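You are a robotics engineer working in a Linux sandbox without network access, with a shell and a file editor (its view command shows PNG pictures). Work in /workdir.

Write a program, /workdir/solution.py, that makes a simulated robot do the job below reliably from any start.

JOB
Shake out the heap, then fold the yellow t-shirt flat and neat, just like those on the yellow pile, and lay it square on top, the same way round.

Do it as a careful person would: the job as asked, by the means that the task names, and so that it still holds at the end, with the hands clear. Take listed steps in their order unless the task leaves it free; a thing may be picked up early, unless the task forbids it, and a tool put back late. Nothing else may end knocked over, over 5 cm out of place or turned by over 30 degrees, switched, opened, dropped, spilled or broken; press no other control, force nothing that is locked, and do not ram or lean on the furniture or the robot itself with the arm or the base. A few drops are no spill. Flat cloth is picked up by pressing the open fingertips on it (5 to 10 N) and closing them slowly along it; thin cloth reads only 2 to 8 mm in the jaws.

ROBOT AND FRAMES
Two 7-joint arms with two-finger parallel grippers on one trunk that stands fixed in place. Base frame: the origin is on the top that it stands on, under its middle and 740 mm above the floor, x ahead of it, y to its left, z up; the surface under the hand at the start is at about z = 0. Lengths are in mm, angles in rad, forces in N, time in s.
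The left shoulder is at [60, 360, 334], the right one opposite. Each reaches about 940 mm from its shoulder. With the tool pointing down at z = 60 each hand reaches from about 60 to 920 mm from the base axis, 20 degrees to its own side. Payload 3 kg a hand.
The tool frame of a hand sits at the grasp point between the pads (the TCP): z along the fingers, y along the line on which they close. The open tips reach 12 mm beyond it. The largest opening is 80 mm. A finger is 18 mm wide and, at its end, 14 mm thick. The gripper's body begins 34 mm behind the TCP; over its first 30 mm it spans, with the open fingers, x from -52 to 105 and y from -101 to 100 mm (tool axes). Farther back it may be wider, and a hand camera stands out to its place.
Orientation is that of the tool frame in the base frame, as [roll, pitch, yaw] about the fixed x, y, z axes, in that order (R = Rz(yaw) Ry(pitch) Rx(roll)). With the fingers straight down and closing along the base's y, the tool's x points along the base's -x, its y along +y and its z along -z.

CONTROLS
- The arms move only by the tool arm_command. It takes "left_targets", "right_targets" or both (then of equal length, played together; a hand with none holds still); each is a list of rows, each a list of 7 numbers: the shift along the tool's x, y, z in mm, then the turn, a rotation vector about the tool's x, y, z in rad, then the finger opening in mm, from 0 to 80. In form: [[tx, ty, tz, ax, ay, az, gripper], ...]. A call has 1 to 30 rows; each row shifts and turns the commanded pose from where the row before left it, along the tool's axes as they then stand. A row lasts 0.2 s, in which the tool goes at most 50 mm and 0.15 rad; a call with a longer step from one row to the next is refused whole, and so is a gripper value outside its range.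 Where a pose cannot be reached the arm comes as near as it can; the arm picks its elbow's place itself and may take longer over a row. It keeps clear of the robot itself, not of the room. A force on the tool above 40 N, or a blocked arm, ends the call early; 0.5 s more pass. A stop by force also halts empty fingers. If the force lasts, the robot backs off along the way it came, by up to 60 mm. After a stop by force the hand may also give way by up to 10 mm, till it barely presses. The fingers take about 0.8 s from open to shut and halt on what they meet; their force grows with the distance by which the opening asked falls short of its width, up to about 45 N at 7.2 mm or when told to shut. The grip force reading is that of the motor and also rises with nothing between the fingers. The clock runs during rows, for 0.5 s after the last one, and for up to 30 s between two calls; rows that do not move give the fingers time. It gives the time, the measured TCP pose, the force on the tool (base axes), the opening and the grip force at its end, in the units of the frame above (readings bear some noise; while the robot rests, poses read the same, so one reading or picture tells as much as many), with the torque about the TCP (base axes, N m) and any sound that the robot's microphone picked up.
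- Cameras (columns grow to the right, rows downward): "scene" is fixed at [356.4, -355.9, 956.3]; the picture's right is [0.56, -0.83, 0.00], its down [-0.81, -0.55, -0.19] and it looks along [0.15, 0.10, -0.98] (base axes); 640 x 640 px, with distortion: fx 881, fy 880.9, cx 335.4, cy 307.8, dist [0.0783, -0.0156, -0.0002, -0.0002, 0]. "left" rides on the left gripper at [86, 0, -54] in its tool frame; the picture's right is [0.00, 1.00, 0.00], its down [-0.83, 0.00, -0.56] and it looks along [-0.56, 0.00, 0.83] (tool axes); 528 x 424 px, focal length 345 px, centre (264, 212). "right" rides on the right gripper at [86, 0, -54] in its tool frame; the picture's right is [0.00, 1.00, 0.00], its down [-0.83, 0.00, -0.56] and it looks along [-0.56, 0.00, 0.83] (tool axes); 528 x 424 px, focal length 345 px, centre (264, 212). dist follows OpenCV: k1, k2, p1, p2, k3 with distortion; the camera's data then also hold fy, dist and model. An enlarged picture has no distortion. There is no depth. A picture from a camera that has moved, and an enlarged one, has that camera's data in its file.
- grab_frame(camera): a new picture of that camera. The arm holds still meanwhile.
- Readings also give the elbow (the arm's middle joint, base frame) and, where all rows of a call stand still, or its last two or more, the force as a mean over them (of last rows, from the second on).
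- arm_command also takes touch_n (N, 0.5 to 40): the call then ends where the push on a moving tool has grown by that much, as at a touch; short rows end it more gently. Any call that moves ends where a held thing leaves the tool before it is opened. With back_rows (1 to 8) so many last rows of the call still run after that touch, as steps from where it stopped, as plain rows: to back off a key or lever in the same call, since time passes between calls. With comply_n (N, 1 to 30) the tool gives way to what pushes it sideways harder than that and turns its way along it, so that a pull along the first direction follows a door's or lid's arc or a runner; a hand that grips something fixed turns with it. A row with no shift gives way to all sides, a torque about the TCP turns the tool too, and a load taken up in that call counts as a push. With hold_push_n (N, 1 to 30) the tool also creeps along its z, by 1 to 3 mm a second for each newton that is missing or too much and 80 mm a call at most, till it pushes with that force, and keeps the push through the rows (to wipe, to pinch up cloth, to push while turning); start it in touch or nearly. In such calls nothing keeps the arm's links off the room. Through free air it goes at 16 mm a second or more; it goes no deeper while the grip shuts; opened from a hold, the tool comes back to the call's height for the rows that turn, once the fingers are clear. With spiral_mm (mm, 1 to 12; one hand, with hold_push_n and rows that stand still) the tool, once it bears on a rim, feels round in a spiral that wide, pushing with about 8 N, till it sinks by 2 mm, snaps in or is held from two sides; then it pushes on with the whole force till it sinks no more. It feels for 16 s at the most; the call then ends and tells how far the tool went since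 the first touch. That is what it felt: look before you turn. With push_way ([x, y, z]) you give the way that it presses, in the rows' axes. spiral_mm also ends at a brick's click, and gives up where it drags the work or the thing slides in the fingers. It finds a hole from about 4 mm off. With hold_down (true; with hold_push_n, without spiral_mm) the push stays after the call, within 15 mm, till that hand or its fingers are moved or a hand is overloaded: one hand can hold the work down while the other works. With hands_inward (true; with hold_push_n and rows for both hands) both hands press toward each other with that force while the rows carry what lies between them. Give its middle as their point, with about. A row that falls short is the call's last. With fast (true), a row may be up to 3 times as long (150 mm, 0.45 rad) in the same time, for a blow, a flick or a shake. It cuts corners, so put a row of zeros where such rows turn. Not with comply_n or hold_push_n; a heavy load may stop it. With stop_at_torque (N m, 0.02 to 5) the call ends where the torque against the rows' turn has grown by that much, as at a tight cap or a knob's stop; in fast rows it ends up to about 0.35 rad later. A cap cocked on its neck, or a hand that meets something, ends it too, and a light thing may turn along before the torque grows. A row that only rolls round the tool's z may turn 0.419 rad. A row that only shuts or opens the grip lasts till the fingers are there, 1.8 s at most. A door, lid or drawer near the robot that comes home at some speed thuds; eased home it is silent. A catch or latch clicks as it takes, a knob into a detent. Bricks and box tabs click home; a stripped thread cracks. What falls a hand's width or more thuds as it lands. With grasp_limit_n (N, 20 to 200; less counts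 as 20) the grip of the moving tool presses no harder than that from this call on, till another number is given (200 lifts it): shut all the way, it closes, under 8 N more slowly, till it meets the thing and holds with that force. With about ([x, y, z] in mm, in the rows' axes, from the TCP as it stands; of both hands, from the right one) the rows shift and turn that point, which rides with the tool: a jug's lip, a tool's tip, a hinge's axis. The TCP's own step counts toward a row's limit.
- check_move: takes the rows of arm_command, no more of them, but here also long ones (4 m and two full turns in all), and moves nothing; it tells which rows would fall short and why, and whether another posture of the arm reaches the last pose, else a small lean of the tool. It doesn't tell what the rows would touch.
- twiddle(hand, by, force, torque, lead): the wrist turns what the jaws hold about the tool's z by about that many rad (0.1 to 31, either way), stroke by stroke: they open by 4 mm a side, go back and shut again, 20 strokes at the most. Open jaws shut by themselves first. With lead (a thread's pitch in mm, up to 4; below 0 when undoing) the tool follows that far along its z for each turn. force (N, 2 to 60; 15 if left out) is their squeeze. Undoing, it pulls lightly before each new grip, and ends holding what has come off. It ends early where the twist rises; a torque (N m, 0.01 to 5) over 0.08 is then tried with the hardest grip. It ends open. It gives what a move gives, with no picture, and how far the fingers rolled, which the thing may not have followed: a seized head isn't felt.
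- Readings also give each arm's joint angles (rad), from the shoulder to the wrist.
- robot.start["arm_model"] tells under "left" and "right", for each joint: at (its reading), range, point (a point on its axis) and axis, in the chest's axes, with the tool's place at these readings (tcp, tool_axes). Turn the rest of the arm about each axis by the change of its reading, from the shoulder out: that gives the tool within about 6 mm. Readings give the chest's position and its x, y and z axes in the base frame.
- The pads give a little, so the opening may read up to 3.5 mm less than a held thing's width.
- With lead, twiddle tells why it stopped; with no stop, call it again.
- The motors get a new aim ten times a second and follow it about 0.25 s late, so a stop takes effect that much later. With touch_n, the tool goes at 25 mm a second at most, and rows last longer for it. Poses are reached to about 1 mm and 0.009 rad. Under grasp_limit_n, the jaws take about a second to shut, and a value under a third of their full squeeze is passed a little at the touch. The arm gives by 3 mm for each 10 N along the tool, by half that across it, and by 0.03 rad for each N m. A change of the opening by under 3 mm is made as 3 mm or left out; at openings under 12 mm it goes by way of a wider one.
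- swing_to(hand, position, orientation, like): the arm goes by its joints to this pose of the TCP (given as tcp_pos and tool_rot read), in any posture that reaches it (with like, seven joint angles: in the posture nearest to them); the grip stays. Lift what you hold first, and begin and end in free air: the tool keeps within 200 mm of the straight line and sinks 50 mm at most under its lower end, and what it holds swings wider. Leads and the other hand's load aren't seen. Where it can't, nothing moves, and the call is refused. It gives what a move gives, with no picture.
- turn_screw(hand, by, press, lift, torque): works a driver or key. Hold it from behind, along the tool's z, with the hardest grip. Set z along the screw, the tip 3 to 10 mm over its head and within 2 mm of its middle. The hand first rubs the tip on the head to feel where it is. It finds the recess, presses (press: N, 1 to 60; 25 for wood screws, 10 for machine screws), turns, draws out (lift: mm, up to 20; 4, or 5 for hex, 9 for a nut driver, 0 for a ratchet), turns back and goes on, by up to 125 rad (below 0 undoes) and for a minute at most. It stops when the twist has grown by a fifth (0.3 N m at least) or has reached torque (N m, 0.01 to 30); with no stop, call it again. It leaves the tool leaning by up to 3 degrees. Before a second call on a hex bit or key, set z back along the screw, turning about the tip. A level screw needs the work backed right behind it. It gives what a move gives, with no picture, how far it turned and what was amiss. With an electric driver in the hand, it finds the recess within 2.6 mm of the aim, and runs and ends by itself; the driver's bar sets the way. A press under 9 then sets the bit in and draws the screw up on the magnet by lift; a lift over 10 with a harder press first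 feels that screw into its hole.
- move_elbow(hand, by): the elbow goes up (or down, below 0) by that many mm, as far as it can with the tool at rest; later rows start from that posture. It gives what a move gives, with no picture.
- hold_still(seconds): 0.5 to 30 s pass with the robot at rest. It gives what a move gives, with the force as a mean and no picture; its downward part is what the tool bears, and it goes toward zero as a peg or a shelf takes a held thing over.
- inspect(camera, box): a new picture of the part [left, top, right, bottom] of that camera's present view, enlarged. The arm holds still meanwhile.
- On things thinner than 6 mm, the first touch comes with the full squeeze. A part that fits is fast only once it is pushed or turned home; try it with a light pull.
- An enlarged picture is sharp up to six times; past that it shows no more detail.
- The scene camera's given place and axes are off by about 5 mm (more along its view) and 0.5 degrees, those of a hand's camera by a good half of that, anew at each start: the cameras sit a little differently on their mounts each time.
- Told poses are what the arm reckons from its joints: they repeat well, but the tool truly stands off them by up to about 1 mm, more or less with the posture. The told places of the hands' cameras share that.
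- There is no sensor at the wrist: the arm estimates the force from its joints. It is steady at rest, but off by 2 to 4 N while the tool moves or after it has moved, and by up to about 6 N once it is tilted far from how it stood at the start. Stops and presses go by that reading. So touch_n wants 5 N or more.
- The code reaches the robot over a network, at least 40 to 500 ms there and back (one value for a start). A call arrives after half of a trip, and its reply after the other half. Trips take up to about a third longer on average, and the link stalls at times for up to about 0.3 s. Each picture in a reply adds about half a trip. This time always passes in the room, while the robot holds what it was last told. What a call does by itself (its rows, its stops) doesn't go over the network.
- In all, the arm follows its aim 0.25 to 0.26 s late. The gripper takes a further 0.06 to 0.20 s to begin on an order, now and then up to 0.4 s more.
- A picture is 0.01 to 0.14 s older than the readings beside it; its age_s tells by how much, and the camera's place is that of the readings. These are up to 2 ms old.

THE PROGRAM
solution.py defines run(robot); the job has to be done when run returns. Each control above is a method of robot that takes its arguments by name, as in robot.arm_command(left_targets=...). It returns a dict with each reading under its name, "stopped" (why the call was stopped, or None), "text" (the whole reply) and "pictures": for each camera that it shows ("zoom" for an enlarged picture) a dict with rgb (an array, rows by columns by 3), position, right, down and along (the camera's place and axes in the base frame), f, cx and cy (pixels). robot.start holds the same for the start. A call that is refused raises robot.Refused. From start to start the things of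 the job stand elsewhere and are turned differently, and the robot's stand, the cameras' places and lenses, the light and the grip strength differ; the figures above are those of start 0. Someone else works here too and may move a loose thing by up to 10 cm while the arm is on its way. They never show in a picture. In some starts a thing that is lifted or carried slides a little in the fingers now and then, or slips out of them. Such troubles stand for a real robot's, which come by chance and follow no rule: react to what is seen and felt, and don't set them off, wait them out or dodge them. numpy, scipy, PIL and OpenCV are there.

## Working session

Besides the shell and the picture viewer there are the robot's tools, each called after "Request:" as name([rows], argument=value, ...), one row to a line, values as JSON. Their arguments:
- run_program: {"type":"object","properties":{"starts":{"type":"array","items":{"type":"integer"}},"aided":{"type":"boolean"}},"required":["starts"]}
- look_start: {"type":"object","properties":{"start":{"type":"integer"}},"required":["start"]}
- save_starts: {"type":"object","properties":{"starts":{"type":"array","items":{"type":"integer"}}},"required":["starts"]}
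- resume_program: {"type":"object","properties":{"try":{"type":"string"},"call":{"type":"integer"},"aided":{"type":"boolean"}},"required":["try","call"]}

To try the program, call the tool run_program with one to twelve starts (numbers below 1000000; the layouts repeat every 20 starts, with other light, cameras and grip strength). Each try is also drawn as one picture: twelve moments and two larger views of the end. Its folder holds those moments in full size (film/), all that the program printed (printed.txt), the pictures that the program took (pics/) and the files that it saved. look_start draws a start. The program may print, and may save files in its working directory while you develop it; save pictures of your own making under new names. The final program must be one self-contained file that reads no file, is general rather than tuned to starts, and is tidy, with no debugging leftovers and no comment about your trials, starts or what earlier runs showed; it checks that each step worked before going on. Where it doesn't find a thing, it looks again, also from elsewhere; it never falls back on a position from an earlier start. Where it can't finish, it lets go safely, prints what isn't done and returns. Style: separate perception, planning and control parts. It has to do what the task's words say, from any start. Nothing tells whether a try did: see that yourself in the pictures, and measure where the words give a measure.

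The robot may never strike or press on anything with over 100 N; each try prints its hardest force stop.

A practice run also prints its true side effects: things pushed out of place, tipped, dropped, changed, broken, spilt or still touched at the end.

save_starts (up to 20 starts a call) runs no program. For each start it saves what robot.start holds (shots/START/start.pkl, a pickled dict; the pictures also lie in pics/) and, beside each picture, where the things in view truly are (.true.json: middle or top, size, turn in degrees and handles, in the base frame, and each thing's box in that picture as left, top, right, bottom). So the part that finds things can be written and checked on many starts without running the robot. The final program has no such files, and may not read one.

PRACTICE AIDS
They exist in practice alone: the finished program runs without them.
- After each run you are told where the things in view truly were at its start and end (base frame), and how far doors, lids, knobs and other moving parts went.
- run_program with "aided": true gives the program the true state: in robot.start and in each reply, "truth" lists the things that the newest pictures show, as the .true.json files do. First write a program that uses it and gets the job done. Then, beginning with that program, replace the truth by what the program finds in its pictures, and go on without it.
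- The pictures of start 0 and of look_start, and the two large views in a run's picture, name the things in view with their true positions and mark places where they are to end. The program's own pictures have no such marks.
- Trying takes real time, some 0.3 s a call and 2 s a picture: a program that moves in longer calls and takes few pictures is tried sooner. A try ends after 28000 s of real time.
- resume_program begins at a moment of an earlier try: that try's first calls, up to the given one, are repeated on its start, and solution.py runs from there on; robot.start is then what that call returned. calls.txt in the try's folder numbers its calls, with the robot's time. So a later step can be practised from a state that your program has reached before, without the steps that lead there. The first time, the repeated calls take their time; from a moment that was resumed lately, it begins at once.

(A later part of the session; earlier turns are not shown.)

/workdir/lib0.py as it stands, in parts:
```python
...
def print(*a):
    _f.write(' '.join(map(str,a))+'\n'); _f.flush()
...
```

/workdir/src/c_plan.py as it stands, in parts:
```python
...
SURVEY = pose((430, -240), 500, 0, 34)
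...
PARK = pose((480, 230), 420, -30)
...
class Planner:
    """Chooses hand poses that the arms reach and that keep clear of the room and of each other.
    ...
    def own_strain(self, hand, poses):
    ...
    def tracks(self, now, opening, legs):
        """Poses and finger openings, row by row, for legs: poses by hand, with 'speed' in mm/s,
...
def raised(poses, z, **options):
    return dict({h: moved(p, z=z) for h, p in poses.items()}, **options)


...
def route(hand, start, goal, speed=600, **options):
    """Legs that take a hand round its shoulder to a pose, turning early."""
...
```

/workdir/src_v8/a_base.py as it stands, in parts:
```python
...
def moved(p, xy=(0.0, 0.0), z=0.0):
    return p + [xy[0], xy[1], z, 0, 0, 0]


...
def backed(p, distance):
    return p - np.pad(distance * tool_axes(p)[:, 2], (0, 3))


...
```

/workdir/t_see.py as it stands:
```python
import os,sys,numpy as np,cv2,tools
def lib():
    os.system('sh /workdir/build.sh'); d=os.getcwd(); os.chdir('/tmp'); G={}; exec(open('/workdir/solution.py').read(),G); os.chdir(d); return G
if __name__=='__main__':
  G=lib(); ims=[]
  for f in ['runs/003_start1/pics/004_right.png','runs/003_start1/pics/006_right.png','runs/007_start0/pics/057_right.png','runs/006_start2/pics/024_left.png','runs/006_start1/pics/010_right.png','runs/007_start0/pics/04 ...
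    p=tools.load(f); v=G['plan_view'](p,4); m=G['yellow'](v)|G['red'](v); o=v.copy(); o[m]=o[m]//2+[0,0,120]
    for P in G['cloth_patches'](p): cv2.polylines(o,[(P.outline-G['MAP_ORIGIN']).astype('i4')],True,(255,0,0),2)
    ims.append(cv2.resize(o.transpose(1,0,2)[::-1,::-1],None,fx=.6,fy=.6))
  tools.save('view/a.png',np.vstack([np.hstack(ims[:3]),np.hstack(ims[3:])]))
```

```bash
cd /workdir && cat src/d_control.py src/e_job.py src/dev.py
```

```text
# ---------------------------------------------------------------- control

class Arms:
    """Moves the hands through poses and keeps their last readings."""

    def __init__(self, robot):
        self.robot = robot
        self.readings = robot.start
        self.opening = {h: 80.0 if self.width(h) > 20 else 0.0 for h in HANDS}
        self.angles = {h: np.zeros(3) for h in HANDS}
        self._read_angles()

    def _read_angles(self):
        for hand in HANDS:
            axes = Rotation.from_euler("xyz", self.readings[hand + "_tool_rot"]).as_matrix()
            angles = Rotation.from_matrix(axes @ FINGERS_DOWN).as_euler("ZYX", degrees=True)
            angles[0] = self.angles[hand][0] + wrap(angles[0] - self.angles[hand][0])
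            self.angles[hand] = angles

    def width(self, hand):
        return self.readings[hand + "_gripper_width"]

    def pose(self, hand):
        return np.array([*self.readings[hand + "_tcp_pos"], *self.angles[hand]])

    def poses(self, hands=HANDS):
        return {h: self.pose(h) for h in hands}

    def _send(self, rows, **options):
        try:
            self.readings = self.robot.arm_command(**{h + "_targets": r for h, r in rows.items()}, **options)
        except self.robot.Refused as refusal:
            self._read_angles()
            raise Setback(str(refusal)) from None
        for hand in rows:
            self.opening[hand] = rows[hand][-1][6]
        if self.readings["stopped"]:
            self._read_angles()
            raise Setback(self.readings["stopped"])

    def play(self, tracks, openings):
        """Runs the hands along tracks, which hold one pose for each row."""
        for first in range(0, len(next(iter(tracks.values()))), 30):
            rows, goals = {}, {}
            for h, track in tracks.items():
                poses = np.vstack([self.pose(h), track[first:first + 30]])
                back = tool_axes(poses[:-1]).transpose(0, 2, 1)
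                shifts = (back @ np.diff(poses[:, :3], axis=0)[:, :, None])[:, :, 0]
                turns = Rotation.from_matrix(back @ tool_axes(poses[1:])).as_rotvec()
                rows[h] = np.column_stack([shifts, turns, openings[h][first:first + 30]])
                goals[h], self.angles[h] = poses[-1], poses[-1, 3:]
            fast = any(norm(r[:, :3]).max() > 49.9 or norm(r[:, 3:6]).max() > 0.149 for r in rows.values())
            self._send({h: r.tolist() for h, r in rows.items()}, **({"fast": True} if fast else {}))
            for h, goal in goals.items():
                off = Rotation.from_euler("xyz", self.readings[h + "_tool_rot"]).inv() * Rotation.from_matrix(tool_axes(goal))
                if norm(self.pose(h)[:3] - goal[:3]) > 15 or off.magnitude() > 0.06:
                    self._read_angles()
                    raise Setback("the %s hand fell short" % h)

    def restore_posture(self, hand, goal, joints):
        """Brings an arm whose elbow has drifted back to these joint angles."""
        if np.abs(np.subtract(self.readings[hand + "_joint angles"], joints)).max() > 0.35:
            try:
                self.readings = self.robot.swing_to(hand=hand, position=goal[:3].tolist(), like=joints,
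                                                    orientation=Rotation.from_matrix(tool_axes(goal)).as_euler("xyz").tolist())
            except self.robot.Refused:
                return
            self.angles[hand] = goal[3:]
            self._read_angles()

    def pinch(self, grips, push, least):
        """Presses the open fingertips, which stand just over these poses, on the cloth and closes them along it.
        Fingers that meet the bare table on both sides of a narrow tip close just above it."""
        def still(opening, lift=0):
            return [0, 0, -lift, 0, 0, 0, opening]

        opening = self.opening[next(iter(grips))]
        for _ in range(3):
            with suppress(Setback):
                self._send({h: [still(opening)] * 5 for h in grips}, hold_push_n=push)
            if all(self.readings[h + "_ft_force"] @ tool_axes(p)[:, 2] < 3 - push for h, p in grips.items()):
                break
        bare = [h for h in grips if self.pose(h)[2] < table_height(grips[h]) + 1.2]
        pressed = [h for h in grips if h not in bare]
        if bare:
            self._send({h: [still(opening, 3), still(0)] for h in bare})
        if pressed:
            try:
                self._send({h: [still(opening / 2), still(0)] for h in pressed}, hold_push_n=push)
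            except Setback:
                self._send({h: [still(0, 1), still(0)] for h in pressed})
        for hand in grips:
            if self.width(hand) < least:
                raise Miss("the %s hand caught too little cloth" % hand)

    def tauten(self, longest):
        """Draws the hands apart until the cloth between them pulls, and tells how far apart they then are."""
        def line():
            return (self.pose("left") - self.pose("right"))[:3]

        count = int(np.clip((longest - norm(line())) / 5, 1, 30))
        with suppress(Setback):
            self._send({h: [[*(step * unit(line()) @ tool_axes(self.pose(h))), 0, 0, 0, 0]] * count
                        for h, step in zip(HANDS, (2.5, -2.5))}, touch_n=6.0)
        note('taut', norm(line()))
        if min(self.width(h) for h in HANDS) < 1.0:
            raise Setback("the shirt has slipped out")
        return norm(line())

    def picture(self, camera):
        return self.robot.grab_frame(camera=camera)["pictures"][camera]


class Handling:
    """Planned moves of the hands: to look, to take hold and to let go."""

    def __init__(self, arms, planner):
        self.arms, self.planner = arms, planner

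    def move(self, *legs):
        self.arms.play(*self.planner.tracks(self.arms.poses(), self.arms.opening, legs))

    def _rising(self):
        low = {h: pose(p, TRAVEL_HEIGHT, p[3]) for h, p in self.arms.poses().items() if p[2] < TRAVEL_HEIGHT - 20}
        return ([dict(low, speed=550)] if low else []), dict(self.arms.poses(), **low)

    def view_from(self, place):
        legs, now = self._rising()
        for hand, goal in (("left", PARK), ("right", place)):
            if norm(now[hand] - goal) > 8:
                legs += route(hand, now[hand], goal, open=80)
        self.move(*legs, dict(right=place, exact=True))
        self.arms.restore_posture("left", PARK, POSTURES["left"])
        if place is SURVEY:
            self.arms.restore_posture("right", SURVEY, POSTURES["right"])
        return self.arms.picture("right")

    def take(self, grips, opening, push=6.0, least=1.0):
        note('grips', grips)
        legs, now = self._rising()
        for hand in reversed([h for h in HANDS if h in grips]):
            legs += route(hand, now[hand], moved(grips[hand], z=TRAVEL_HEIGHT), open=opening)
        legs.append(raised(grips, 90, speed=550))
        self.move(*legs, *(dict({h: backed(p, gap) for h, p in grips.items()}, exact=True) for gap in (32, 6)))
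        self.arms.pinch(grips, push, least)

    def let_go(self, hands, opening, way=None):
        """Opens the fingers and lifts them away; given a way, they brush the gathered cloth down toward it first."""
        here = self.arms.poses(hands)
        off = here if way is None else {h: moved(p, 24 * way, 14) for h, p in here.items()}
        self.move(dict(here, open=opening, exact=True), dict(off, speed=120, exact=True), raised(off, 80, speed=200))

    def clear(self):
        """Lets go of whatever is held, low over the table, and raises the hands."""
        high = {h: pose(p, 120, p[3]) for h, p in self.arms.poses().items() if p[2] > 120 and 1 < self.arms.width(h) < 15}
        with suppress(Setback):
            if high:
                self.move(high)
        with suppress(Setback):
            self.arms.play({h: np.array([p] * 2) for h, p in self.arms.poses().items()}, {h: [40.0] * 2 for h in HANDS})
        for lift in (60, 370):
            with suppress(Setback):
                self.move(dict({h: moved(p, z=np.clip(370 - p[2], 0, lift)) for h, p in self.arms.poses().items()}, speed=400))


# ---------------------------------------------------------------- the job

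TIME_LIMIT = 2400.0


class Job:
    """Each step looks at the shirt, does one thing to it and names the step that comes next."""

    def __init__(self, robot):
        self.arms, self.planner = Arms(robot), Planner()
        self.hands = Handling(self.arms, self.planner)
        self.misses = self.stackings = self.rejects = 0
        self.lays, self.was_face_down, self.on_print = [], False, None
        self.far_ways = cycle([(10, 40), (65,)])

    def run(self):
        step, trouble = self.begin, "it would not open out"
        for _ in range(300):
            if step is None:
                return
            if step in (self.begin, self.stretch_out) and self.arms.readings["t"] > TIME_LIMIT:
                break
            try:
                note('STEP', step.__name__)
                step, self.misses = step(), 0
            except Setback as setback:
                note('SETBACK', str(setback)[:150])
                trouble, self.misses = str(setback), self.misses + 1
                self.hands.clear()
                if not isinstance(setback, Miss) or self.misses > 4:
                    step, self.misses = self.begin, 0
        self.hands.clear()
        print("Not done: the shirt does not lie folded and square on the pile. Last trouble:", trouble)

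    def deeper(self):
        """How much farther in from the cloth's edge to pinch, after pinches that caught nothing."""
        return 5.0 * self.misses

    def look_at_pile(self):
        for place in PILE_VIEWS:
            pile = find_pile(self.hands.view_from(place))
            if pile:
                self.planner.pile = pile
                return
        if not self.planner.pile:
            raise Setback("the pile is not in view")

    def loose_cloth(self, places):
        """The largest piece of yellow cloth beside the pile, from the first of these places that shows one."""
        for place in places:
            picture = self.hands.view_from(place)
            for patch in cloth_patches(picture, 4.0, self.planner.pile.hides(picture, 4.0)):
                return patch
        return None

    def survey(self, name):
        cloth = self.loose_cloth([SURVEY])
        if not cloth:
            raise Setback("the shirt is not in view")
        note('look', name, cloth.area)
        return cloth

    def take(self, wishes, opening, level=2.0):
        grips, _ = self.planner.pinches(wishes, level)
        self.hands.take(grips, opening)
        return grips

    def hang(self, grips):
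        self.hands.move(*trailing_path(grips))
        self.hands.let_go(["right"], 40)
        return self.stretch_out

    def hang_by(self, cloth, tips):
        """Hangs the cloth up by the one of these tips that is the most pointed and the easiest to reach."""
        def effort(tip):
            try:
                return len(cloth.near(tip)) / 25 + self.planner.pinches({"right": tip_wish(cloth, tip, 25)})[1] / 2
            except Setback:
                return np.inf

        return self.hang(self.take({"right": tip_wish(cloth, min(tips, key=effort), 25 + self.deeper())}, 40))

    def turn_by(self, shirt, hem, hem_across):
        """Takes the shirt by this point of its hem and by the shoulder above, pulls it taut and turns it over."""
        across = np.clip(collar_tip(shirt)[1], -58, -48) + 53 - SHOULDER_HOLD
        shoulder = shirt.place(outermost(shirt, shirt.patch, (1, 0), across - 3, across + 3) - (18 + self.deeper(), 0))
        axis = line_heading(dict(left=shoulder, right=hem))
        grips = self.take(dict(left=(shoulder, axis + 90, axis - 180), right=(hem, axis + 90, axis - 180 * (axis > 100))), 40)
        self.hands.move(*hoisting(grips, turning_path(grips, hem_across, min(norm(shoulder - hem) - 5, 355))[0]))
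        self.hands.move(*turning_path(grips, hem_across, self.arms.tauten(410) - 4))
        self.hands.let_go(HANDS, 30)
        return self.fold_sides

    def carry(self, source, levels, target, length):
        grips, legs = self.planner.carry(source, levels, target, length, 18 + self.deeper())
        self.hands.take(grips, 60, 8.0, 3.0)
        self.hands.move(*legs)
        if self.arms.width("right") < 1.0:
            raise Setback("the packet has slipped out")
        self.hands.let_go(["right"], 26, target.way((-1, 0)))

    def begin(self):
        self.hands.clear()
        self.look_at_pile()
        self.stackings = 0
        return self.shake_out

    def shake_out(self):
        cloth = self.loose_cloth([SURVEY, *PILE_VIEWS])
        if not cloth:
            return self.lift_off_pile
        note('look heap', cloth.area)
        return self.hang_by(cloth, cloth.corners())

    def lift_off_pile(self):
        """Feels for the shirt on the pile, spot by spot."""
        pile = self.planner.pile
        spot = pile.place([(20, 0), (-55, -45), (70, 45), (70, -45), (-55, 45)][self.misses])
        return self.hang(self.take({"right": (spot, pile.angle, pile.angle - 90)}, 50, Pile.TOP + 10))

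    def stretch_out(self):
        """What hung lowest is a corner of the shirt. Once both ends of the trail are corners, it is spread between them."""
        cloth = self.survey('cone')
        held = cloth.extreme(direction(-55))
        lowest = cloth.farthest_from(held)
        note('length', norm(lowest - held))
        if norm(lowest - held) < 455:
            return self.hang_by(cloth, [lowest])
        grips = self.take({"left": tip_wish(cloth, lowest, 24 + self.deeper()), "right": tip_wish(cloth, held, 20 + self.deeper())}, 40)
        self.hands.move(*spreading_path(grips))
        self.hands.let_go(HANDS, 40)
        return self.open_out

    def open_out(self):
        """With a hem corner at the right end, the shirt can be taken by that and the shoulder above it."""
        cloth = self.survey('diag')
        left, right = cloth.extreme(direction(115)), cloth.extreme(direction(-65))
        shirt = diagonal_shirt(cloth, right, left, -1)
        if shirt:
            self.lays, self.was_face_down = [], False
            return self.turn_by(shirt, right + (22 + self.deeper()) * cloth.inward(right), 125)
        if diagonal_shirt(cloth, left, right, 1):
            return self.hang_by(cloth, [left])
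        return self.hang_by(cloth, [cloth.extreme(direction(degrees)) for degrees in next(self.far_ways)])

    def fold_sides(self):
        """Turns the shirt over until it lies smooth and face down with its near side folded; then folds the far side."""
        cloth = self.survey('line')
        lay = Lay(cloth, LAY)
        shirt, patience = lay.shirt, 1 + 0.12 * len(self.lays)
        face_down = not shows_front(shirt) and not self.was_face_down
        flaws = ((1 - lay.flatness) / 0.17, norm(lay.sleeve_off) / 46, norm(lay.hem_off) / 14, lay.crooked / 6,
                 abs(lay.fold(0) - SIDE_FOLD(0)) / 14, abs(lay.fold(400) - SIDE_FOLD(400)) / 13)
        note('flaws', face_down, flaws, max(flaws) / patience)
        if not face_down or max(flaws) > patience:
            if len(self.lays) > 6 or max(self.lays[-2:] + [lay.flatness]) < 0.55 and len(self.lays) > 1:
                return self.hang_by(cloth, [shirt.place(collar_tip(shirt))])
            hem = outermost(shirt, cloth, (-1, 0), -HEM_HOLD - 3, -HEM_HOLD + 3) + (22 + self.deeper(), 0)
            step = self.turn_by(shirt, shirt.place(hem), HEM_HOLD)
            self.lays.append(lay.flatness)
            self.was_face_down = face_down
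            return step
        points, pulls, travels = far_fold(lay, 8 + self.deeper())
        note('far fold', pulls, travels)
        grips = self.take({h: (p, shirt.angle + 90, shirt.angle - 180) for h, p in points.items()}, 28)
        self.hands.move(*side_folding_path(grips, shirt.way((0, 1)), pulls, travels))
        self.hands.let_go(HANDS, 24, shirt.way((0, 1)))
        return self.fold_in_half

    def fold_in_half(self):
        cloth = self.survey('strip')
        strip = Packet(cloth, LAY.angle)
        if abs(strip.width - WIDTH) > 30 or strip.length < 405 or strip.sticks_out > 25:
            raise Setback("the sides are not folded straight")
        opening = 34.0
        grips = self.planner.side_by_side(strip, end_corners(strip, cloth, 11 + self.deeper(), 12), 2.0, 18)
        travels = {h: 2 * (strip.length / 2 - LENGTH - strip.local(p[:2])[0]) - opening - 12 for h, p in grips.items()}
        note('half fold', travels)
        self.hands.take(grips, opening)
        try:
            self.hands.move(*halving_path(grips, strip, travels))
            self.hands.let_go(HANDS, 22, strip.way((1, 0)))
        except Setback as e:
            note('SOFT', str(e))
            self.hands.clear()
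        return self.turn_face_up

    def turn_face_up(self):
        cloth = self.survey('packet')
        packet = Packet(cloth, LAY.angle)
        if abs(packet.length - LENGTH) > 30 or abs(packet.width - WIDTH) > 28:
            raise Setback("the shirt is not folded in half")
        grips = self.planner.side_by_side(packet, end_corners(packet, cloth, 13 + self.deeper(), 14), 8.0, 22, 6.0)
        self.hands.take(grips, 50, 8.0, 4.3)
        self.hands.move(*flipping_path(grips, packet.length))
        self.hands.let_go(HANDS, 26, TURNED.way((-1, 0)))
        return self.stack

    def stack(self):
        self.look_at_pile()
        cloth = self.survey('turned')
        packet, flowers = Packet(cloth, TURNED.angle), cloth.prints()
        if not flowers:
            raise Setback("the packet's front does not show")
        flaws = (*np.abs((packet.length, packet.width) - Pile.SIZE - 4) / 21, packet.sticks_out / 17,
                 abs(packet.local(flowers[0].origin)[1]) / 20, (1 - packet.fullness) / 0.13)
        note('neat', flaws)
        if max(flaws) > 1 + 0.1 * self.rejects:
            self.rejects += 1
            raise Setback("the packet is not neat")
        self.on_print = Frame(flowers[0].local(packet.origin), packet.angle - flowers[0].angle), packet.length
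        note('flower', packet.local(flowers[0].origin), flowers[0].angle - packet.angle)
        self.carry(packet, (0, Pile.TOP), self.aim(), packet.length)
        self.stackings += 1
        with suppress(Setback):
            self.hands.move(*self.planner.pats(self.aim(), PATS, Pile.TOP + 10))
        return self.inspect

    def aim(self):
        return Frame(self.planner.pile.place((7, 0)), self.planner.pile.angle)

    def inspect(self):
        if self.loose_cloth([SURVEY]):
            raise Setback("the packet is not on the pile")
        flower, overhang = find_stacked(self.hands.view_from(PILE_VIEWS[0]), self.aim())
        note('look stacked')
        relative, length = self.on_print
        packet = Frame(flower.place(relative.origin), flower.angle + relative.angle)
        offset, twist = self.aim().local(packet.origin), wrap(packet.angle - self.aim().angle)
        note('stacked', offset, twist, overhang)
        if np.abs(offset).max() + 1.5 * abs(twist) < 22 and overhang < 22:
            return None
        if self.stackings > 2 or norm(offset) > 60 or abs(twist) > 35:
            raise Setback("the packet does not lie square")
        self.carry(packet, (Pile.TOP, 0), ASIDE, length)
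        return self.stack


def run(robot):
    Job(robot).run()


import time as _t, json as _j, traceback as _tb
_log=open('log.txt','w'); _log.write(_t.strftime('%H:%M:%S\n'))
def _f(x):
    if isinstance(x,dict): return '{'+' '.join(f'{k}:{_f(v)}' for k,v in x.items())+'}'
    if isinstance(x,(list,tuple,np.ndarray)): return '['+' '.join(_f(v) for v in x)+']'
    if isinstance(x,(float,np.floating)): return '%.0f'%x if abs(x)>=20 else '%.2f'%x
    return str(x)
def note(*a):
    _log.write(' '.join(_f(x) for x in a)+'\n'); _log.flush()
class _Spy:
    def __init__(s,r): s._r=r; s.start=r.start; s.Refused=r.Refused; s.n=0; s.t0=_t.time()
    def __getattr__(s,name):
        def call(**kw):
            r=getattr(s._r,name)(**kw); s.n+=1
            if 'left_tcp_pos' in r:
                hs=[h for h in HANDS if h+'_targets' in kw] or HANDS
                note(' #%d t=%.1f/%d'%(s.n,r['t'],_t.time()-s.t0),'PUSH' if 'hold_push_n' in kw else '' if name=='arm_command' else name,*[f"{h[0]}{_f(r[h+'_tcp_pos'])} w{r[h+'_gripper_width']} F{np.round(r[h+'_ft_force']).astype(int).tolist()} q3={r[h+'_joint angles'][2]:.1f} e{_f(r[h+'_elbow'])}" for h in hs],(r['stopped'] or '')[:110],*[l[:200] for l in r['text'].split('\n') if 'out of reach' in l or 'sound' in l or 'heard' in l])
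            elif 'truth' in r:
                T=r['truth']; T=T['things'] if isinstance(T,dict) else T
                for t in T:
                    if t['name']=='yellow t-shirt': note(' #%d TRUE'%s.n,kw.get('camera'),t.get('own_corners'),t.get('neck'),t.get('lies_open'),t.get('top_z'),'box',t.get('corners'))
                F=[(t['centre'],t['yaw']+90,t.get('tilt')) for t in T if 'folded' in t['name']]
                if F: note('   TRUEPILE',F)
            elif name=='grab_frame': note(' #%d PIC'%s.n,kw['camera'])
            return r
        return call
_run=run
def run(robot):
    try: _run(_Spy(robot))
    except Exception as e:
        note('EXC',_tb.format_exc()[-600:]); print('EXC',repr(e)[:150])
TIME_LIMIT = 520.0
```

```bash
cd /workdir && cat x/push.py; cat build.sh; cat mock.py; cat t_p.py; cat t_mock.py; cat x/piles.json
```

```text
STAGE = Frame((335, -432), 0)
FOLD_END, RIGHT_SIDE, COLLAR_END, LEFT_SIDE = (0, 108, -28, 25, 17), (90, 92, 10, 10, 18), (180, 125, 0, 13, 20), (270, 99, 25, 22, 17)


def over(frame):
    return pose(frame.origin + (85, 0), 380, 0, 34)


def pushing_path(edge, frames):
    turn, reach, aside, pitch, z = edge

    def behind(frame, gap=0.0, rise=0.0):
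        ahead = Frame(frame.origin, frame.angle + turn)
        return pose(ahead.place((-reach - gap - 13, aside * (1 + 0.22 * rise ** 0.5))), z + rise, ahead.angle - 180, pitch)

    coming, going = ([dict(right=behind(frame, 13, rise), speed=200 + 2 * rise) for rise in (0, 65, 260)] for frame in (frames[0], frames[-1]))
    return coming[::-1] + steady([dict(right=behind(frame), speed=80) for frame in frames] + going[:1]) + going[1:]


def run(robot):
    job = Job(robot); H=job.hands; A=job.arms; PL=job.planner
    def look(place,name):
        pic=H.view_from(place); p=find_pile(pic)
        if p: p=Pile(p.place((6,0)),p.angle); note('PILE',name,p.origin,p.angle)
        return p
    def push(edge,frames):
        legs=pushing_path(edge,frames); PL.pile=None
        pre,now=H._rising()
        H.move(*pre,*route('right',now['right'],legs[0]['right'],open=80),*steady(legs[1:3]))
        
        try: H.move(*legs[3:-3])
        except Setback as e: note('SB',str(e)); H.move(raised(A.poses(['right']),60)); return
        H.move(*legs[-3:])
        note('want',frames[-1].origin,frames[-1].angle)
    job.look_at_pile(); home=look(over(PL.pile),'home')
    cloth=job.loose_cloth([SURVEY]); tip=cloth.extreme(direction(0))
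    g=job.take({'right':tip_wish(cloth,tip,45)},50)
    H.move(raised(g,300,speed=400),dict(right=pose((400,-170),520,20),speed=500),dict(right=pose((380,-130),400,20),speed=400),dict(right=pose((370,-100),120,20),speed=400))
    H.let_go(['right'],60)
    p=look(over(home),'home2')
    if False:
        PL.pile=None
        g={'right':touching(p.origin+(20,0),42,0,15)}
        pre,now=H._rising()
        H.move(*pre,*route('right',now['right'],moved(g['right'],z=240),open=80),dict(right=moved(g['right'],z=6),exact=True))
        for _ in range(2): A._send({'right':[[0,0,0,0,0,0,80]]*5},hold_push_n=10.)
        v=tool_axes(A.pose('right')).T@[-10,0,0]
        try: A._send({'right':[[*v,0,0,0,80]]*3},hold_push_n=10.)
        except Setback as e: note('SB',str(e))
        H.move(raised(A.poses(['right']),60))
        p=look(over(p),'dragged')
    mid=Frame((305,max(p.origin[1],-585)),0)
    push(FOLD_END,[Frame(p.place((-12,0)),max(p.angle,0)),mid]); p=look(over(mid),'fold')
    push(RIGHT_SIDE,[p,Frame((315,-505),0),STAGE]); p=look(over(STAGE),'stage')
    mid=Frame((283,home.origin[1]),-12)
    push(LEFT_SIDE,[p,Frame((325,-480),-12),mid]); p=look(over(mid),'side')
    push(COLLAR_END,[p,Frame(0.35*p.origin+0.65*home.origin,home.angle),home]); p=look(over(home),'back')
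    note('ERR',home.local(p.origin),p.angle-home.angle)
cd /workdir; cat src/a_base.py src/b_see.py src/c_plan.py src/d_control.py src/e_job.py $1 src/dev.py > solution.py
"""Kinematics-only stand-in for the robot, to check paths offline."""
import numpy as np,kin,copy
from scipy.spatial.transform import Rotation as Rot
def segd(a,b,c,d):
    s=np.linspace(0,1,9)[:,None]; P=a+(b-a)*s; Q=c+(d-c)*s
    return np.linalg.norm(P[:,None]-Q[None],axis=2).min()
class Mock:
    class Refused(Exception): pass
    def __init__(s,pics=None,verbose=True):
        s.A={'left':kin.L,'right':kin.Rr}; s.q={h:a.q0.copy() for h,a in s.A.items()}; s.w={h:80. for h in s.A}; s.t=0
        s.cmd={h:s.A[h].fk(s.q[h])[:2] for h in s.A}; s.start=s.read(); s.pics=pics; s.verbose=verbose; s.bad=0
    def read(s):
        r={'t':s.t,'stopped':None,'text':''}
        for h in s.A:
            p,R,_,_=s.A[h].fk(s.q[h]); r[h+'_tcp_pos']=p.tolist(); r[h+'_tool_rot']=Rot.from_matrix(R).as_euler('xyz').tolist()
            r[h+'_gripper_width']=max(s.w[h],5.); r[h+'_ft_force']=[0,0,8]; r[h+'_joint angles']=s.q[h].tolist(); r[h+'_elbow']=s.A[h].fk(s.q[h])[2][3].tolist()
        return r
    def caps(s,h):
        p,R,P,_=s.A[h].fk(s.q[h]); z=R[:,2]
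        return [(P[0]*[1,1,0],P[0],80),(P[0],P[3],75),(P[3],P[4],55),(P[4],p-207*z,48),(p-230*z,p-100*z,45),(p-66*z-70*R[:,1],p-66*z+70*R[:,1],34),(p-60*z,p-60*z+85*R[:,0],25)]
    def arm_command(s,left_targets=None,right_targets=None,fast=False,**kw):
        T={h:t for h,t in(('left',left_targets),('right',right_targets)) if t}; n=len(next(iter(T.values()))); assert n<=30
        err={h:0 for h in T}; mar={h:(9,0) for h in T}; gap=(1e9,); own={h:1e9 for h in T}; jump=0
        for i in range(n):
            for h in T:
                r=T[h][i]; k=3 if fast else 1
                assert np.linalg.norm(r[:3])<=50*k and np.linalg.norm(r[3:6])<=.15*k and 0<=r[6]<=80,r
                p,R=s.cmd[h]; p=p+R@r[:3]; R=R@Rot.from_rotvec(r[3:6]).as_matrix(); s.cmd[h]=(p,R); s.w[h]=r[6]
                q0=s.q[h]; s.q[h],ep,er=s.A[h].ik(p,R,s.q[h],25); err[h]=max(err[h],ep,er*200); jump=max(jump,np.abs(s.q[h]-q0).max())
                m=np.minimum(s.q[h]-s.A[h].lim[:,0],s.A[h].lim[:,1]-s.q[h]); mar[h]=min(mar[h],(round(m.min(),2),int(m.argmin())+1))
                C=s.caps(h); own[h]=min(own[h],min(segd(a[0],a[1],b[0],b[1])-a[2]-b[2] for a in C[:2] for b in C[4:]))
            Cl,Cr=s.caps('left'),s.caps('right')
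            gap=min(gap,min((round(segd(a[0],a[1],b[0],b[1])-a[2]-b[2]),i,ia,ib) for ia,a in enumerate(Cl) for ib,b in enumerate(Cr)))
        s.t+=n*.2+.5
        flag=max(err.values())>3 or min(m[0] for m in mar.values())<0.05 or gap[0]<12 or min(own.values())<20
        s.bad+=flag
        if s.verbose or flag: print('BAD ' if flag else '    ','t=%.1f'%s.t,n,{h[0]:(s.cmd[h][0].round().astype(int).tolist(),'err %.0f'%err[h],'mar %.2f j%d'%mar[h],'own %.0f'%own[h],'q3 %.1f'%s.q[h][2]) for h in T},'gap',gap,'jump %.2f'%jump)
        return s.read()
    def grab_frame(s,camera): return {'pictures':{camera:None}}
    def swing_to(s,hand,position,orientation,like):
        R=Rot.from_euler('xyz',orientation).as_matrix(); q,ep,er=s.A[hand].ik(np.array(position),R,like,60)
        print('   SWING',hand,s.q[hand].round(2),'->',q.round(2)); s.q[hand]=q; s.cmd[hand]=(np.array(position),R); s.t+=2
        return s.read()
import numpy as np,cv2,mock,os,sys,time,json
os.system('sh build.sh '+sys.argv[1]); P=json.load(open('x/piles.json')); os.chdir('/tmp')
G={}; exec(open('/workdir/solution.py').read(),G)
def patch(poly,fl=None):
    m=np.zeros((980,880),'u1'); cv2.fillPoly(m,[(np.array(poly)-G['MAP_ORIGIN']).astype('i4')],1)
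    c=cv2.findContours(m,cv2.RETR_EXTERNAL,cv2.CHAIN_APPROX_NONE)[0][0]; P=G['Patch'](c,np.zeros((980,880,3),'u1')); P.prints=lambda least=0:[fl] if fl else []; return P
G['Pile'].hides=lambda *a:None
pp=G['pushing_path']
for s in sys.argv[2:]:
    x,y,h=P[s]; st=[G['Pile']((x,y),h)]; print('=====',s,P[s])
    def path(edge,frames):
        st[0]=G['Pile'](frames[-1].place((-6,0)),frames[-1].angle); print('push',edge); return pp(edge,frames)
    G['pushing_path']=path; G['find_pile']=lambda p:st[0]
    G['cloth_patches']=lambda *a,**k:[patch([(214,-361),(305,-461),(426,-356),(342,-251)])]
    G['note']=lambda *a:print(' '.join(G['_f'](x) for x in a)) if a[0] in('SETBACK',) or (a[0]=='  plan' and max(a[3])>0.8) else None
    M=mock.Mock(verbose=False)
    try: G['_run'](M)
    except G['Setback'] as e: print('SETBACK',e)
    print(M.t)
import numpy as np,cv2,mock,os,sys,time
os.system('sh build.sh'); os.chdir('/tmp')
G={}; exec(open('/workdir/solution.py').read(),G)
def patch(poly,fl=None):
    m=np.zeros((980,880),'u1'); cv2.fillPoly(m,[(np.array(poly)-G['MAP_ORIGIN']).astype('i4')],1)
    c=cv2.findContours(m,cv2.RETR_EXTERNAL,cv2.CHAIN_APPROX_NONE)[0][0]; P=G['Patch'](c,np.zeros((980,880,3),'u1')); P.prints=lambda least=0:[fl] if fl else []; return P
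F=G['Frame']; L=G['LAY']; C=np.array([(0,-150),(255,-152),(242,-192),(331,-247),(406,-93),(427,-50),(414,0),(427,50),(406,93),(0,93)]); T=G['TURNED']
C[-1]=(0,85); side=L.place(np.minimum(C,[999,95])); strip=L.place([(0,-85),(406,-96),(427,-50),(414,0),(427,50),(406,96),(0,85)]); pack=L.place(np.clip(C,[205,-93],[999,93]))
D=F((0,0),66); D.origin=np.array([367,-448])-D.place((0,-150))
diag=D.place([(0,-150),(255,-152),(242,-192),(331,-247),(427,-50),(414,0),(427,50),(331,247)])
R=np.array([(-113,-93),(113,-93),(113,93),(-113,93)])
for pc,hd in (((250,-575),7),((102,-553),11),((103,-566),-4),((190,-576),-10))[:int(sys.argv[1])]:
  P=G['Pile'](pc,hd); P.hides=lambda *a:None; G['find_pile']=lambda p:P; off=F(P.place((25,10)),hd+3)
  seq=[patch(x) for x in ([(214,-361),(305,-461),(426,-356),(342,-251)],[(572,-446),(380,-100),(270,-20),(200,-100)],diag,side)]+[patch(side,T)]*0+[patch(strip),patch(pack),patch(T.place(R+[113,0]),F(T.place((113,0)),T.angle)),None,patch(off.place(R),off),patch(T.place(R+[113,0]),F(T.place((113,0)),T.angle)),None,patch(P.place(R),P)]
  seq.insert(3,patch(side,T))
  it=iter(seq); G['cloth_patches']=lambda *a,**k:[x for x in [next(it)] if x]
  G['note']=lambda *a:print(' '.join(G['_f'](x) for x in a)) if len(sys.argv)>2 or a[0] in('SETBACK','carry plan','far fold','half fold','grips') or (a[0]=='  plan' and max(a[3])>0.85) else None
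  t=time.time(); M=mock.Mock(verbose=len(sys.argv)>2); G['_run'](M); print('time',M.t,time.time()-t)
{"12": [182.0, -586.0, 12.38], "13": [180.0, -577.0, 6.41], "14": [101.0, -553.0, 3.39], "15": [158.0, -597.0, -3.97], "16": [117.0, -588.0, 8.35], "17": [103.0, -566.0, -4.19], "18": [123.0, -586.0, -5.81], "19": [127.0, -590.0, -4.77], "0": [186.0, -583.0, -6.33], "1": [235.0, -604.0, 4.45], "2": [249.0, -578.0, 6.57], "4": [110.0, -559.0, 12.01], "3": [216.0, -596.0, 0.2], "5": [248.0, -593.0, -0.3], "6": [218.0, -580.0, 3.26], "7": [187.0, -580.0, -10.04], "8": [110.0, -585.0, 3.19], "9": [214.0, -571.0, -8.49], "10": [138.0, -581.0, -0.37], "11": [226.0, -594.0, -3.43]}
```

```bash
cd /workdir && ls runs | tail -30; for d in runs/032_*; do echo == $d; grep -E "PILE |want|ERR|SB|SETBACK|EXC" $d/log.txt | grep -v TRUEPILE; done 2>/dev/null | head -120
```

```text
029_start52
029_start53
029_start54
029_start55
029_start56
029_start57
029_start58
029_start59
029_start60
029_start61
029_start62
029_start63
030_start1
030_start12
030_start14
030_start17
030_start2
030_start5
030_start7
030_start9
031_start1
031_start13
031_start16
031_start3
032_start1
032_start12
032_start14
032_start19
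032_start2
032_start7
== runs/032_start1
PILE home [246 -608] 4.17
PILE home2 [246 -608] 4.06
SB stopped in row 4 (right hand): the force on the tool passed its limit at 40 N (the readings are from after the stop); the commanded pose is now the measured one
PILE fold [268 -607] 4.97
want [335 -432] 0.00
PILE stage [277 -437] 7.18
EXC le "solution.py", line 860, in move
== runs/032_start12
PILE home [188 -586] 12.67
PILE home2 [189 -586] 12.61
SB stopped in row 4 (right hand): the force on the tool passed its limit at 40 N (the readings are from after the stop); the commanded pose is now the measured one
PILE fold [211 -582] 11.84
want [335 -432] 0.00
PILE stage [211 -470] 47
EXC le "solution.py", line 860, in move
== runs/032_start14
PILE home [104 -553] 3.63
PILE home2 [104 -553] 3.36
SB stopped in row 11 (right hand): the force on the tool passed its limit at 40 N (the readings are from after the stop); the commanded pose is now the measured one
PILE fold [238 -547] 1.25
want [335 -432] 0.00
PILE stage [265 -462] 10.77
EXC le "solution.py", line 860, in move
== runs/032_start19
PILE home [131 -592] -4.77
PILE home2 [131 -591] -4.82
SB stopped in row 5 (right hand): the force on the tool passed its limit at 40 N (the readings are from after the stop); the commanded pose is now the measured one
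PILE fold [188 -589] -1.27
want [335 -432] 0.00
PILE stage [193 -491] 45
EXC le "solution.py", line 860, in move
== runs/032_start2
PILE home [256 -577] 7.34
PILE home2 [256 -577] 6.90
SB stopped in row 5 (right hand): the force on the tool passed its limit at 40 N (the readings are from after the stop); the commanded pose is now the measured one
PILE fold [292 -577] 4.47
want [335 -432] 0.00
PILE stage [299 -435] 4.55
want [283 -577] -12.00
PILE side [276 -566] -12.00
want [256 -577] 7.34
PILE back [266 -569] -11.44
ERR [10.81 6.80] -18.78
== runs/032_start7
PILE home [197 -577] -10.25
PILE home2 [197 -577] -10.20
want [305 -577] 0.00
PILE fold [310 -578] -9.42
want [335 -432] 0.00
PILE stage [318 -432] 3.95
want [283 -577] -12.00
PILE side [288 -565] -12.55
want [197 -577] -10.25
PILE back [217 -556] -3.53
ERR [15.28 24] 6.72
```

View /workdir/start0/pics/000_scene.png

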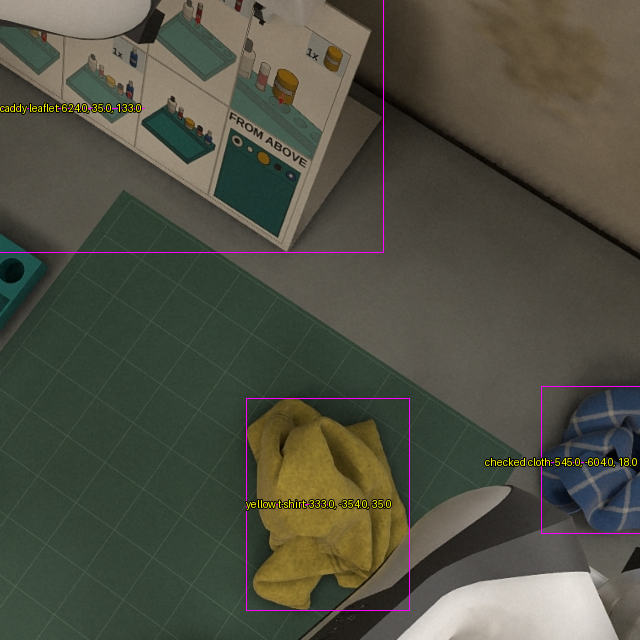

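```bash
cd /workdir && for d in runs/030_* runs/031_*; do echo == $d; grep -E "^PILE |want|ERR|SB|SETBACK|EXC" $d/log.txt | cut -c1-90 | tr '\n' ';'; echo; done; cat t_stage.py; cat ed.py
```

```text
== runs/030_start1
PILE home [246 -608] 4.17;PILE home2 [246 -608] 4.31;PILE dragged [234 -609] 3.61;EXC f.arms.opening, legs));
== runs/030_start12
PILE home [188 -586] 12.66;PILE home2 [189 -586] 12.39;EXC f.arms.opening, legs));
== runs/030_start14
PILE home [104 -553] 3.80;PILE home2 [104 -553] 3.43;EXC f.arms.opening, legs));
== runs/030_start17
PILE home [107 -567] -4.20;PILE home2 [107 -568] -4.00;EXC f.arms.opening, legs));
== runs/030_start2
PILE home [256 -577] 6.93;PILE home2 [257 -577] 7.23;SB stopped in row 3 (right hand): the force on the tool passed its limit at 40 N (the read;PILE dragged [250 -578] 7.49;EXC f.arms.opening, legs));
== runs/030_start5
PILE home [254 -593] -0.22;PILE home2 [254 -594] 0.04;PILE dragged [243 -594] -0.73;EXC f.arms.opening, legs));
== runs/030_start7
PILE home [197 -577] -10.01;PILE home2 [198 -577] -10.27;EXC f.arms.opening, legs));
== runs/030_start9
PILE home [219 -571] -8.09;PILE home2 [220 -571] -8.06;EXC f.arms.opening, legs));
== runs/031_start1
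PILE home [243 -606] 4.05;
== runs/031_start13
PILE home [186 -576] 6.50;
== runs/031_start16
PILE home [123 -587] 8.48;
== runs/031_start3
PILE home [224 -594] 0.20;
import numpy as np,sys
from t_see import lib
G=lib(); G['note']=lambda *a:None; globals().update({k:v for k,v in G.items() if not k.startswith('__')})
Pl=Planner()
for rp in (-15,-25):
 for hd in (-5,0,5):
  print('right pitch',rp,'heading',hd,'  (rows: y of the middle; cols: x) max of own-left / own-right / pair')
  xs=range(315,356,10); print('     ',*['%14d'%x for x in xs])
  for y in range(-460,-409,10):
    out=[]
    for x in xs:
        T=Frame(Frame((x,y),hd).place((-113,0)),hd); L=225
        st=laying(L-18,15)
        l=np.array([touching(T.place((b+37,72)),56+r,hd-90,-22) for b,r in st]); r=np.array([touching(T.place((b+37,-72)),56+r,hd+90,rp) for b,r in st])
        a,la=Pl.own_strain('left',l); b,lb=Pl.own_strain('right',r)
        out.append('%4.1f %4.1f %4.1f'%(a.max(),b.max(),Pl.pair_strain(la,lb).max()))
    print('%5d'%y,*[' '+o for o in out])
print('left side push end')
for pitch,aside in ((13,25),(20,25),(20,32)):
  print(pitch,aside)
  for h in (-15,-10,-5,0):
    print(h,[[round(Pl.own_strain('right',np.array([pose(Frame((x,y),h+270).place((-95-13,aside)),17,h+90,pitch)]))[0].max(),1) for y in (-555,-580,-610)] for x in (280,290,300)])
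def edit(p,*pairs):
    s=open(p).read()
    for a,b in pairs:
        assert s.count(a)==1,(p,a,s.count(a))
        s=s.replace(a,b)
    open(p,'w').write(s)
def between(p,a,b,new):
    s=open(p).read(); i=s.index(a); j=s.index(b,i); open(p,'w').write(s[:i]+new+s[j:])
```

```bash
cd /workdir && grep -h -B3 "no room" runs/029_*/log.txt | cut -c1-220 | head -90
```

```text
length 427
grips {right:[287 -171 15.17 -13.58 -6.00 0.00]}
  plan 10 strain [0.54 0.00 2.25 0.00] at 8 lean [15.79]
SETBACK no room for the arms
--
length 419
grips {right:[284 -185 15.90 -19.77 -12.00 0.00]}
  plan 10 strain [0.65 0.00 1.51 0.00] at 8 lean [21]
SETBACK no room for the arms
--
length 415
grips {right:[287 -188 15.90 -13.41 -12.00 0.00]}
  plan 10 strain [0.71 0.00 1.59 0.00] at 8 lean [21]
SETBACK no room for the arms
--
half fold {left:348 right:330}
grips {left:[499 -293 16.78 -132 -22 0.00] right:[372 -374 16.48 36 18.00 0.00]}
  plan 18 strain [0.00 0.61 1.34 0.29 0.00 0.00 0.70] at 16 lean [6.41 7.42]
SETBACK no room for the arms
--
length 425
grips {right:[274 -210 15.17 -35 6.00 0.00]}
  plan 10 strain [1.33 0.00 0.30 0.00] at 8 lean [17.49]
SETBACK no room for the arms
--
length 413
grips {right:[288 -192 15.17 -36 -6.00 0.00]}
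  plan 10 strain [0.79 0.00 2.82 0.00] at 8 lean [18.52]
SETBACK no room for the arms
--
length 406
grips {right:[291 -194 15.17 -31 -6.00 0.00]}
  plan 10 strain [0.73 0.00 2.54 0.00] at 8 lean [18.35]
SETBACK no room for the arms
--
length 389
grips {right:[319 -202 15.17 -23 -6.00 0.00]}
  plan 10 strain [0.49 0.00 1.36 0.00] at 8 lean [14.37]
SETBACK no room for the arms
--
length 428
grips {right:[288 -173 15.17 -31 -6.00 0.00]}
  plan 10 strain [0.65 0.00 2.36 0.00] at 8 lean [16.04]
SETBACK no room for the arms
--
half fold {left:343 right:317}
grips {left:[503 -296 16.78 -130 -22 0.00] right:[374 -380 16.48 38 18.00 0.00]}
  plan 18 strain [0.00 0.66 1.34 0.27 0.00 0.00 0.67] at 16 lean [5.70 6.63]
SETBACK no room for the arms
--
length 422
grips {right:[293 -165 15.17 -32 -6.00 0.00]}
  plan 10 strain [0.55 0.00 1.40 0.00] at 8 lean [13.88]
SETBACK no room for the arms
```

```bash
cd /workdir && cat runs/031_start3/log.txt | cut -c1-200 | tail -40; grep -h -B8 "no room" runs/029_*/log.txt | cut -c1-200 | head -40
```

```text
16:58:51
  plan 7 strain [0.00 0.00 0.00 0.00 0.00 0.00 0.00] at 0 lean [0.00 0.00]
 #1 t=2.2/2  l[480 230 420] w80.0 F[0, 0, 1] q3=-0.1 e[25 381 658] r[250 -550 380] w80.0 F[0, 0, 0] q3=-0.4 e[-69 -380 634] 
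 #2 TRUE right [[325 -279 1.00] [334 -351 1.00] [231 -407 1.00] [406 -303 1.00]] [307 -442 5.00] 0.20 111 box [[212 -405 8.00] [285 -456 2.00] [429 -287 4.00] [381 -257 4.00]]
   TRUEPILE [[[220 -592 31] 0.00 0] [[230 -589 10.00] -2.00 0]]
pile [[[218 -594] 0.20 0.96]]
PILE home [224 -594] 0.20
  plan 12 strain [0.00 0.00 0.00 0.00] at 0 lean [0.00]
 #3 t=6.4/10  r[214 -713 23] w80.0 F[0, 2, 2] q3=-0.6 e[224 -517 568] 
GO 3 12 {touch_n:5.00}
 #4 t=9.0/13  r[214 -687 24] w80.0 F[-1, 1, -1] q3=-0.6 e[220 -506 579] stopped in row 10 (right hand): the force on the tool changed by as much as was asked; the commanded pose now 
    t: 9.0 | left_tcp_pos: [480.1, 229.6, 419.5] | left_tool_rot: [3.14, 0.0, 2.616] | left_ft_force: [-0.1, 0.4, -1.2] | left_wrist_torque: [-0.11, -0.1, -0.17] | left_gripper_width: 80.0 | left_grip
GO 3 6 {touch_n:5.00}
 #5 t=10.8/18  r[214 -677 24] w80.0 F[1, 0, -2] q3=-0.6 e[217 -502 583] stopped in row 6 (right hand): the force on the tool changed by as much as was asked; the commanded pose now l
    t: 10.8 | left_tcp_pos: [480.1, 229.6, 419.5] | left_tool_rot: [3.14, 0.0, 2.616] | left_ft_force: [-0.2, 0.4, -1.2] | left_wrist_torque: [-0.13, -0.11, -0.13] | left_gripper_width: 80.0 | left_gr
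GO 3 6 {touch_n:10.00}
 #6 t=12.6/23  r[214 -659 24] w80.0 F[-1, -1, 3] q3=-0.6 e[213 -494 589] 
     [-0.07 -0.45 -0.14]
 #7 TRUE right [[325 -279 1.00] [334 -351 1.00] [231 -407 1.00] [406 -303 1.00]] [307 -442 5.00] 0.20 111 box [[212 -405 8.00] [285 -456 2.00] [429 -287 4.00] [381 -257 4.00]]
   TRUEPILE [[[217 -556 31] 2.00 0] [[229 -555 10.00] 1.00 0]]
GO 1 10 {}
 #8 t=15.3/42  r[215 -649 24] w79.8 F[-1, -1, 3] q3=-0.6 e[211 -490 593] 
     [-0.19 -0.22 -0.11]
GO 3 6 {}
 #9 t=17.1/60  r[214 -632 25] w79.8 F[0, -3, 6] q3=-0.6 e[207 -483 598] 
     [-0.10 -0.45 -0.08]
 #10 TRUE right [[325 -279 1.00] [334 -351 1.00] [232 -407 1.00] [406 -303 1.00]] [306 -431 5.00] 0.19 111 box [[213 -405 9.00] [406 -402 4.00] [429 -287 4.00] [317 -263 10.00]]
   TRUEPILE [[[216 -529 31] 2.00 0] [[229 -529 10.00] 2.00 0]]
GO 6 3 {}
 #11 t=18.5/75  r[215 -616 26] w79.8 F[2, -6, 0] q3=-0.6 e[202 -476 604] 
     [-0.20 -0.49 0.15]
GO 10 2 {}
 #12 t=19.5/85  r[216 -600 28] w79.4 F[5, -13, 15] q3=-0.6 e[196 -468 610] 
     [-0.08 -0.24 0.58]
 #13 TRUE right [[330 -271 1.00] [337 -342 2.00] [234 -384 1.00] [409 -298 1.00]] [307 -400 6.00] 0.18 109 box [[216 -382 10.00] [409 -395 4.00] [430 -281 3.00] [323 -254 10.00]]
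   TRUEPILE [[[221 -502 30] 4.00 3] [[229 -497 10.00] 2.00 0]]
STEP stretch_out
  plan 8 strain [0.00 0.00 0.00 0.00] at 0 lean [0.00]
 #14 t=31.1/207  r[431 -240 500] w80.1 F[-1, -2, 0] q3=0.0 e[98 -351 658] 
 #15 TRUE right [[540 -410 13.00] [455 -314 2.00] [272 -164 1.00] [453 -328 9.00]] [400 -159 2.00] 0.36 52 box [[260 -170 10.00] [527 -443 15.00] [585 -440 10.00] [393 -117 42]]
look cone 54346
length 427
grips {right:[287 -171 15.17 -13.58 -6.00 0.00]}
  plan 10 strain [0.54 0.00 2.25 0.00] at 8 lean [15.79]
SETBACK no room for the arms
--
STEP stretch_out
  plan 8 strain [0.00 0.00 0.00 0.00] at 0 lean [0.00]
 #32 t=65.7/410  r[431 -240 500] w80.1 F[1, -3, 0] q3=0.2 e[97 -345 658] 
 #33 TRUE right [[531 -416 10.00] [443 -336 1.00] [271 -181 1.00] [463 -323 4.00]] [392 -167 2.00] 0.36 46 box [[257 -187 18.00] [514 -455 12.00] [582 -438 1.00] [394 -123 9.00]]
look cone 53531
length 419
grips {right:[284 -185 15.90 -19.77 -12.00 0.00]}
  plan 10 strain [0.65 0.00 1.51 0.00] at 8 lean [21]
SETBACK no room for the arms
--
STEP stretch_out
  plan 8 strain [0.00 0.00 0.00 0.00] at 0 lean [0.00]
 #51 t=101.8/610  r[431 -240 500] w80.1 F[-1, -3, 2] q3=0.3 e[95 -337 658] 
 #52 TRUE right [[536 -414 3.00] [453 -332 1.00] [278 -184 1.00] [462 -327 6.00]] [404 -156 2.00] 0.33 53 box [[261 -189 13.00] [517 -458 20] [586 -435 15.00] [350 -125 13.00]]
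look cone 49316
length 415
grips {right:[287 -188 15.90 -13.41 -12.00 0.00]}
  plan 10 strain [0.71 0.00 1.59 0.00] at 8 lean [21]
SETBACK no room for the arms
--
 #161 t=434.7/3462  l[479 230 422] w80.1 F[2, 0, 0] q3=-0.2 e[27 393 657] r[430 -238 500] w80.1 F[1, -2, 2] q3=2.0 e[161 -489 617] 
 #162 t=438.7/3466 swing_to l[479 230 422] w80.1 F[2, 0, 0] q3=-0.2 e[27 393 657] r[430 -239 500] w80.1 F[0, -1, 1] q3=0.1 e[96 -346 658] 
 #163 TRUE right [[487 -322 11.00] [414 -333 6.00] [270 -37 8.00] [226 -106 32]] [198 -8.00 2.00] 0.50 32 box [[125 -70 9.00] [370 -395 9.00] [514 -300 2.00] [276 18.00 8.00]]
look strip 75443
packet [316 -177] 126 size 433 176 out 9.65 full 0.99
half fold {left:348 right:330}
grips {left:[499 -293 16.78 -132 -22 0.00] right:[372 -374 16.48 36 18.00 0.00]}
  plan 18 strain [0.00 0.61 1.34 0.29 0.00 0.00 0.70] at 16 lean [6.41 7.42]
SETBACK no room for the arms
--
```

```bash
cd /workdir && sh build.sh && cat > t_nr.py <<'E'
import numpy as np
from t_see import lib
G=lib(); G['note']=lambda *a:None; globals().update({k:v for k,v in G.items() if not k.startswith('__')})
Pl=Planner()
np.set_printoptions(precision=2,suppress=True,linewidth=200)
for g in ([287,-171,15.17,-13.58,-6,0],[288,-192,15.17,-36,-6,0],[274,-210,15.17,-35,6,0]):
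    g=np.array(g,float)
    P=np.array([moved(g,z=90),backed(g,32),backed(g,6),g])
    s,l=Pl.own_strain('right',P); print(s); print(l[1,6:16].round())
    legs=route('right',SURVEY,moved(g,z=300),open=40)+[raised({'right':g},90,speed=550)]+[dict(right=backed(g,x),exact=True) for x in (32,6)]
    G['note']=lambda *a:print(a)
    try: Pl.tracks(dict(left=PARK,right=SURVEY),dict(left=80,right=80),legs)
    except Setback as e: print(e)
E
python3 t_nr.py
```

```text
[[1.65 0.   0.46]
 [0.51 0.   2.25]
 [0.05 0.   0.39]
 [0.   0.   0.11]]
[[ 195. -292.  558.]
 [ 215. -282.  482.]
 [ 235. -272.  407.]
 [ 254. -262.  332.]
 [ 274. -252.  256.]
 [ 187. -264.  248.]
 [ 168. -274.  323.]
 [ 148. -284.  398.]
 [ 257. -164.  306.]
 [ 263. -165.  253.]]
('  plan', 10, 'strain', array([0.54, 0.  , 2.25, 0.  ]), 'at', np.int64(8), 'lean', array([15.91]))
no room for the arms
[[1.78 0.   0.53]
 [0.79 0.   2.82]
 [0.1  0.   0.21]
 [0.04 0.   0.  ]]
[[ 189. -301.  561.]
 [ 209. -292.  485.]
 [ 228. -283.  410.]
 [ 247. -274.  334.]
 [ 267. -265.  258.]
 [ 179. -264.  251.]
 [ 160. -273.  326.]
 [ 140. -282.  402.]
 [ 263. -174.  306.]
 [ 268. -177.  253.]]
('  plan', 10, 'strain', array([0.79, 0.  , 2.82, 0.  ]), 'at', np.int64(8), 'lean', array([18.42]))
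no room for the arms
[[2.01 0.   1.44]
 [1.33 0.   0.3 ]
 [0.51 0.   0.  ]
 [0.31 0.   0.  ]]
[[ 152. -273.  566.]
 [ 165. -260.  489.]
 [ 179. -247.  413.]
 [ 193. -234.  337.]
 [ 207. -221.  261.]
 [ 211. -133.  266.]
 [ 197. -146.  342.]
 [ 183. -159.  418.]
 [ 299. -228.  306.]
 [ 294. -224.  253.]]
('  plan', 10, 'strain', array([1.33, 0.  , 0.3 , 0.  ]), 'at', np.int64(8), 'lean', array([17.45]))
no room for the arms
```

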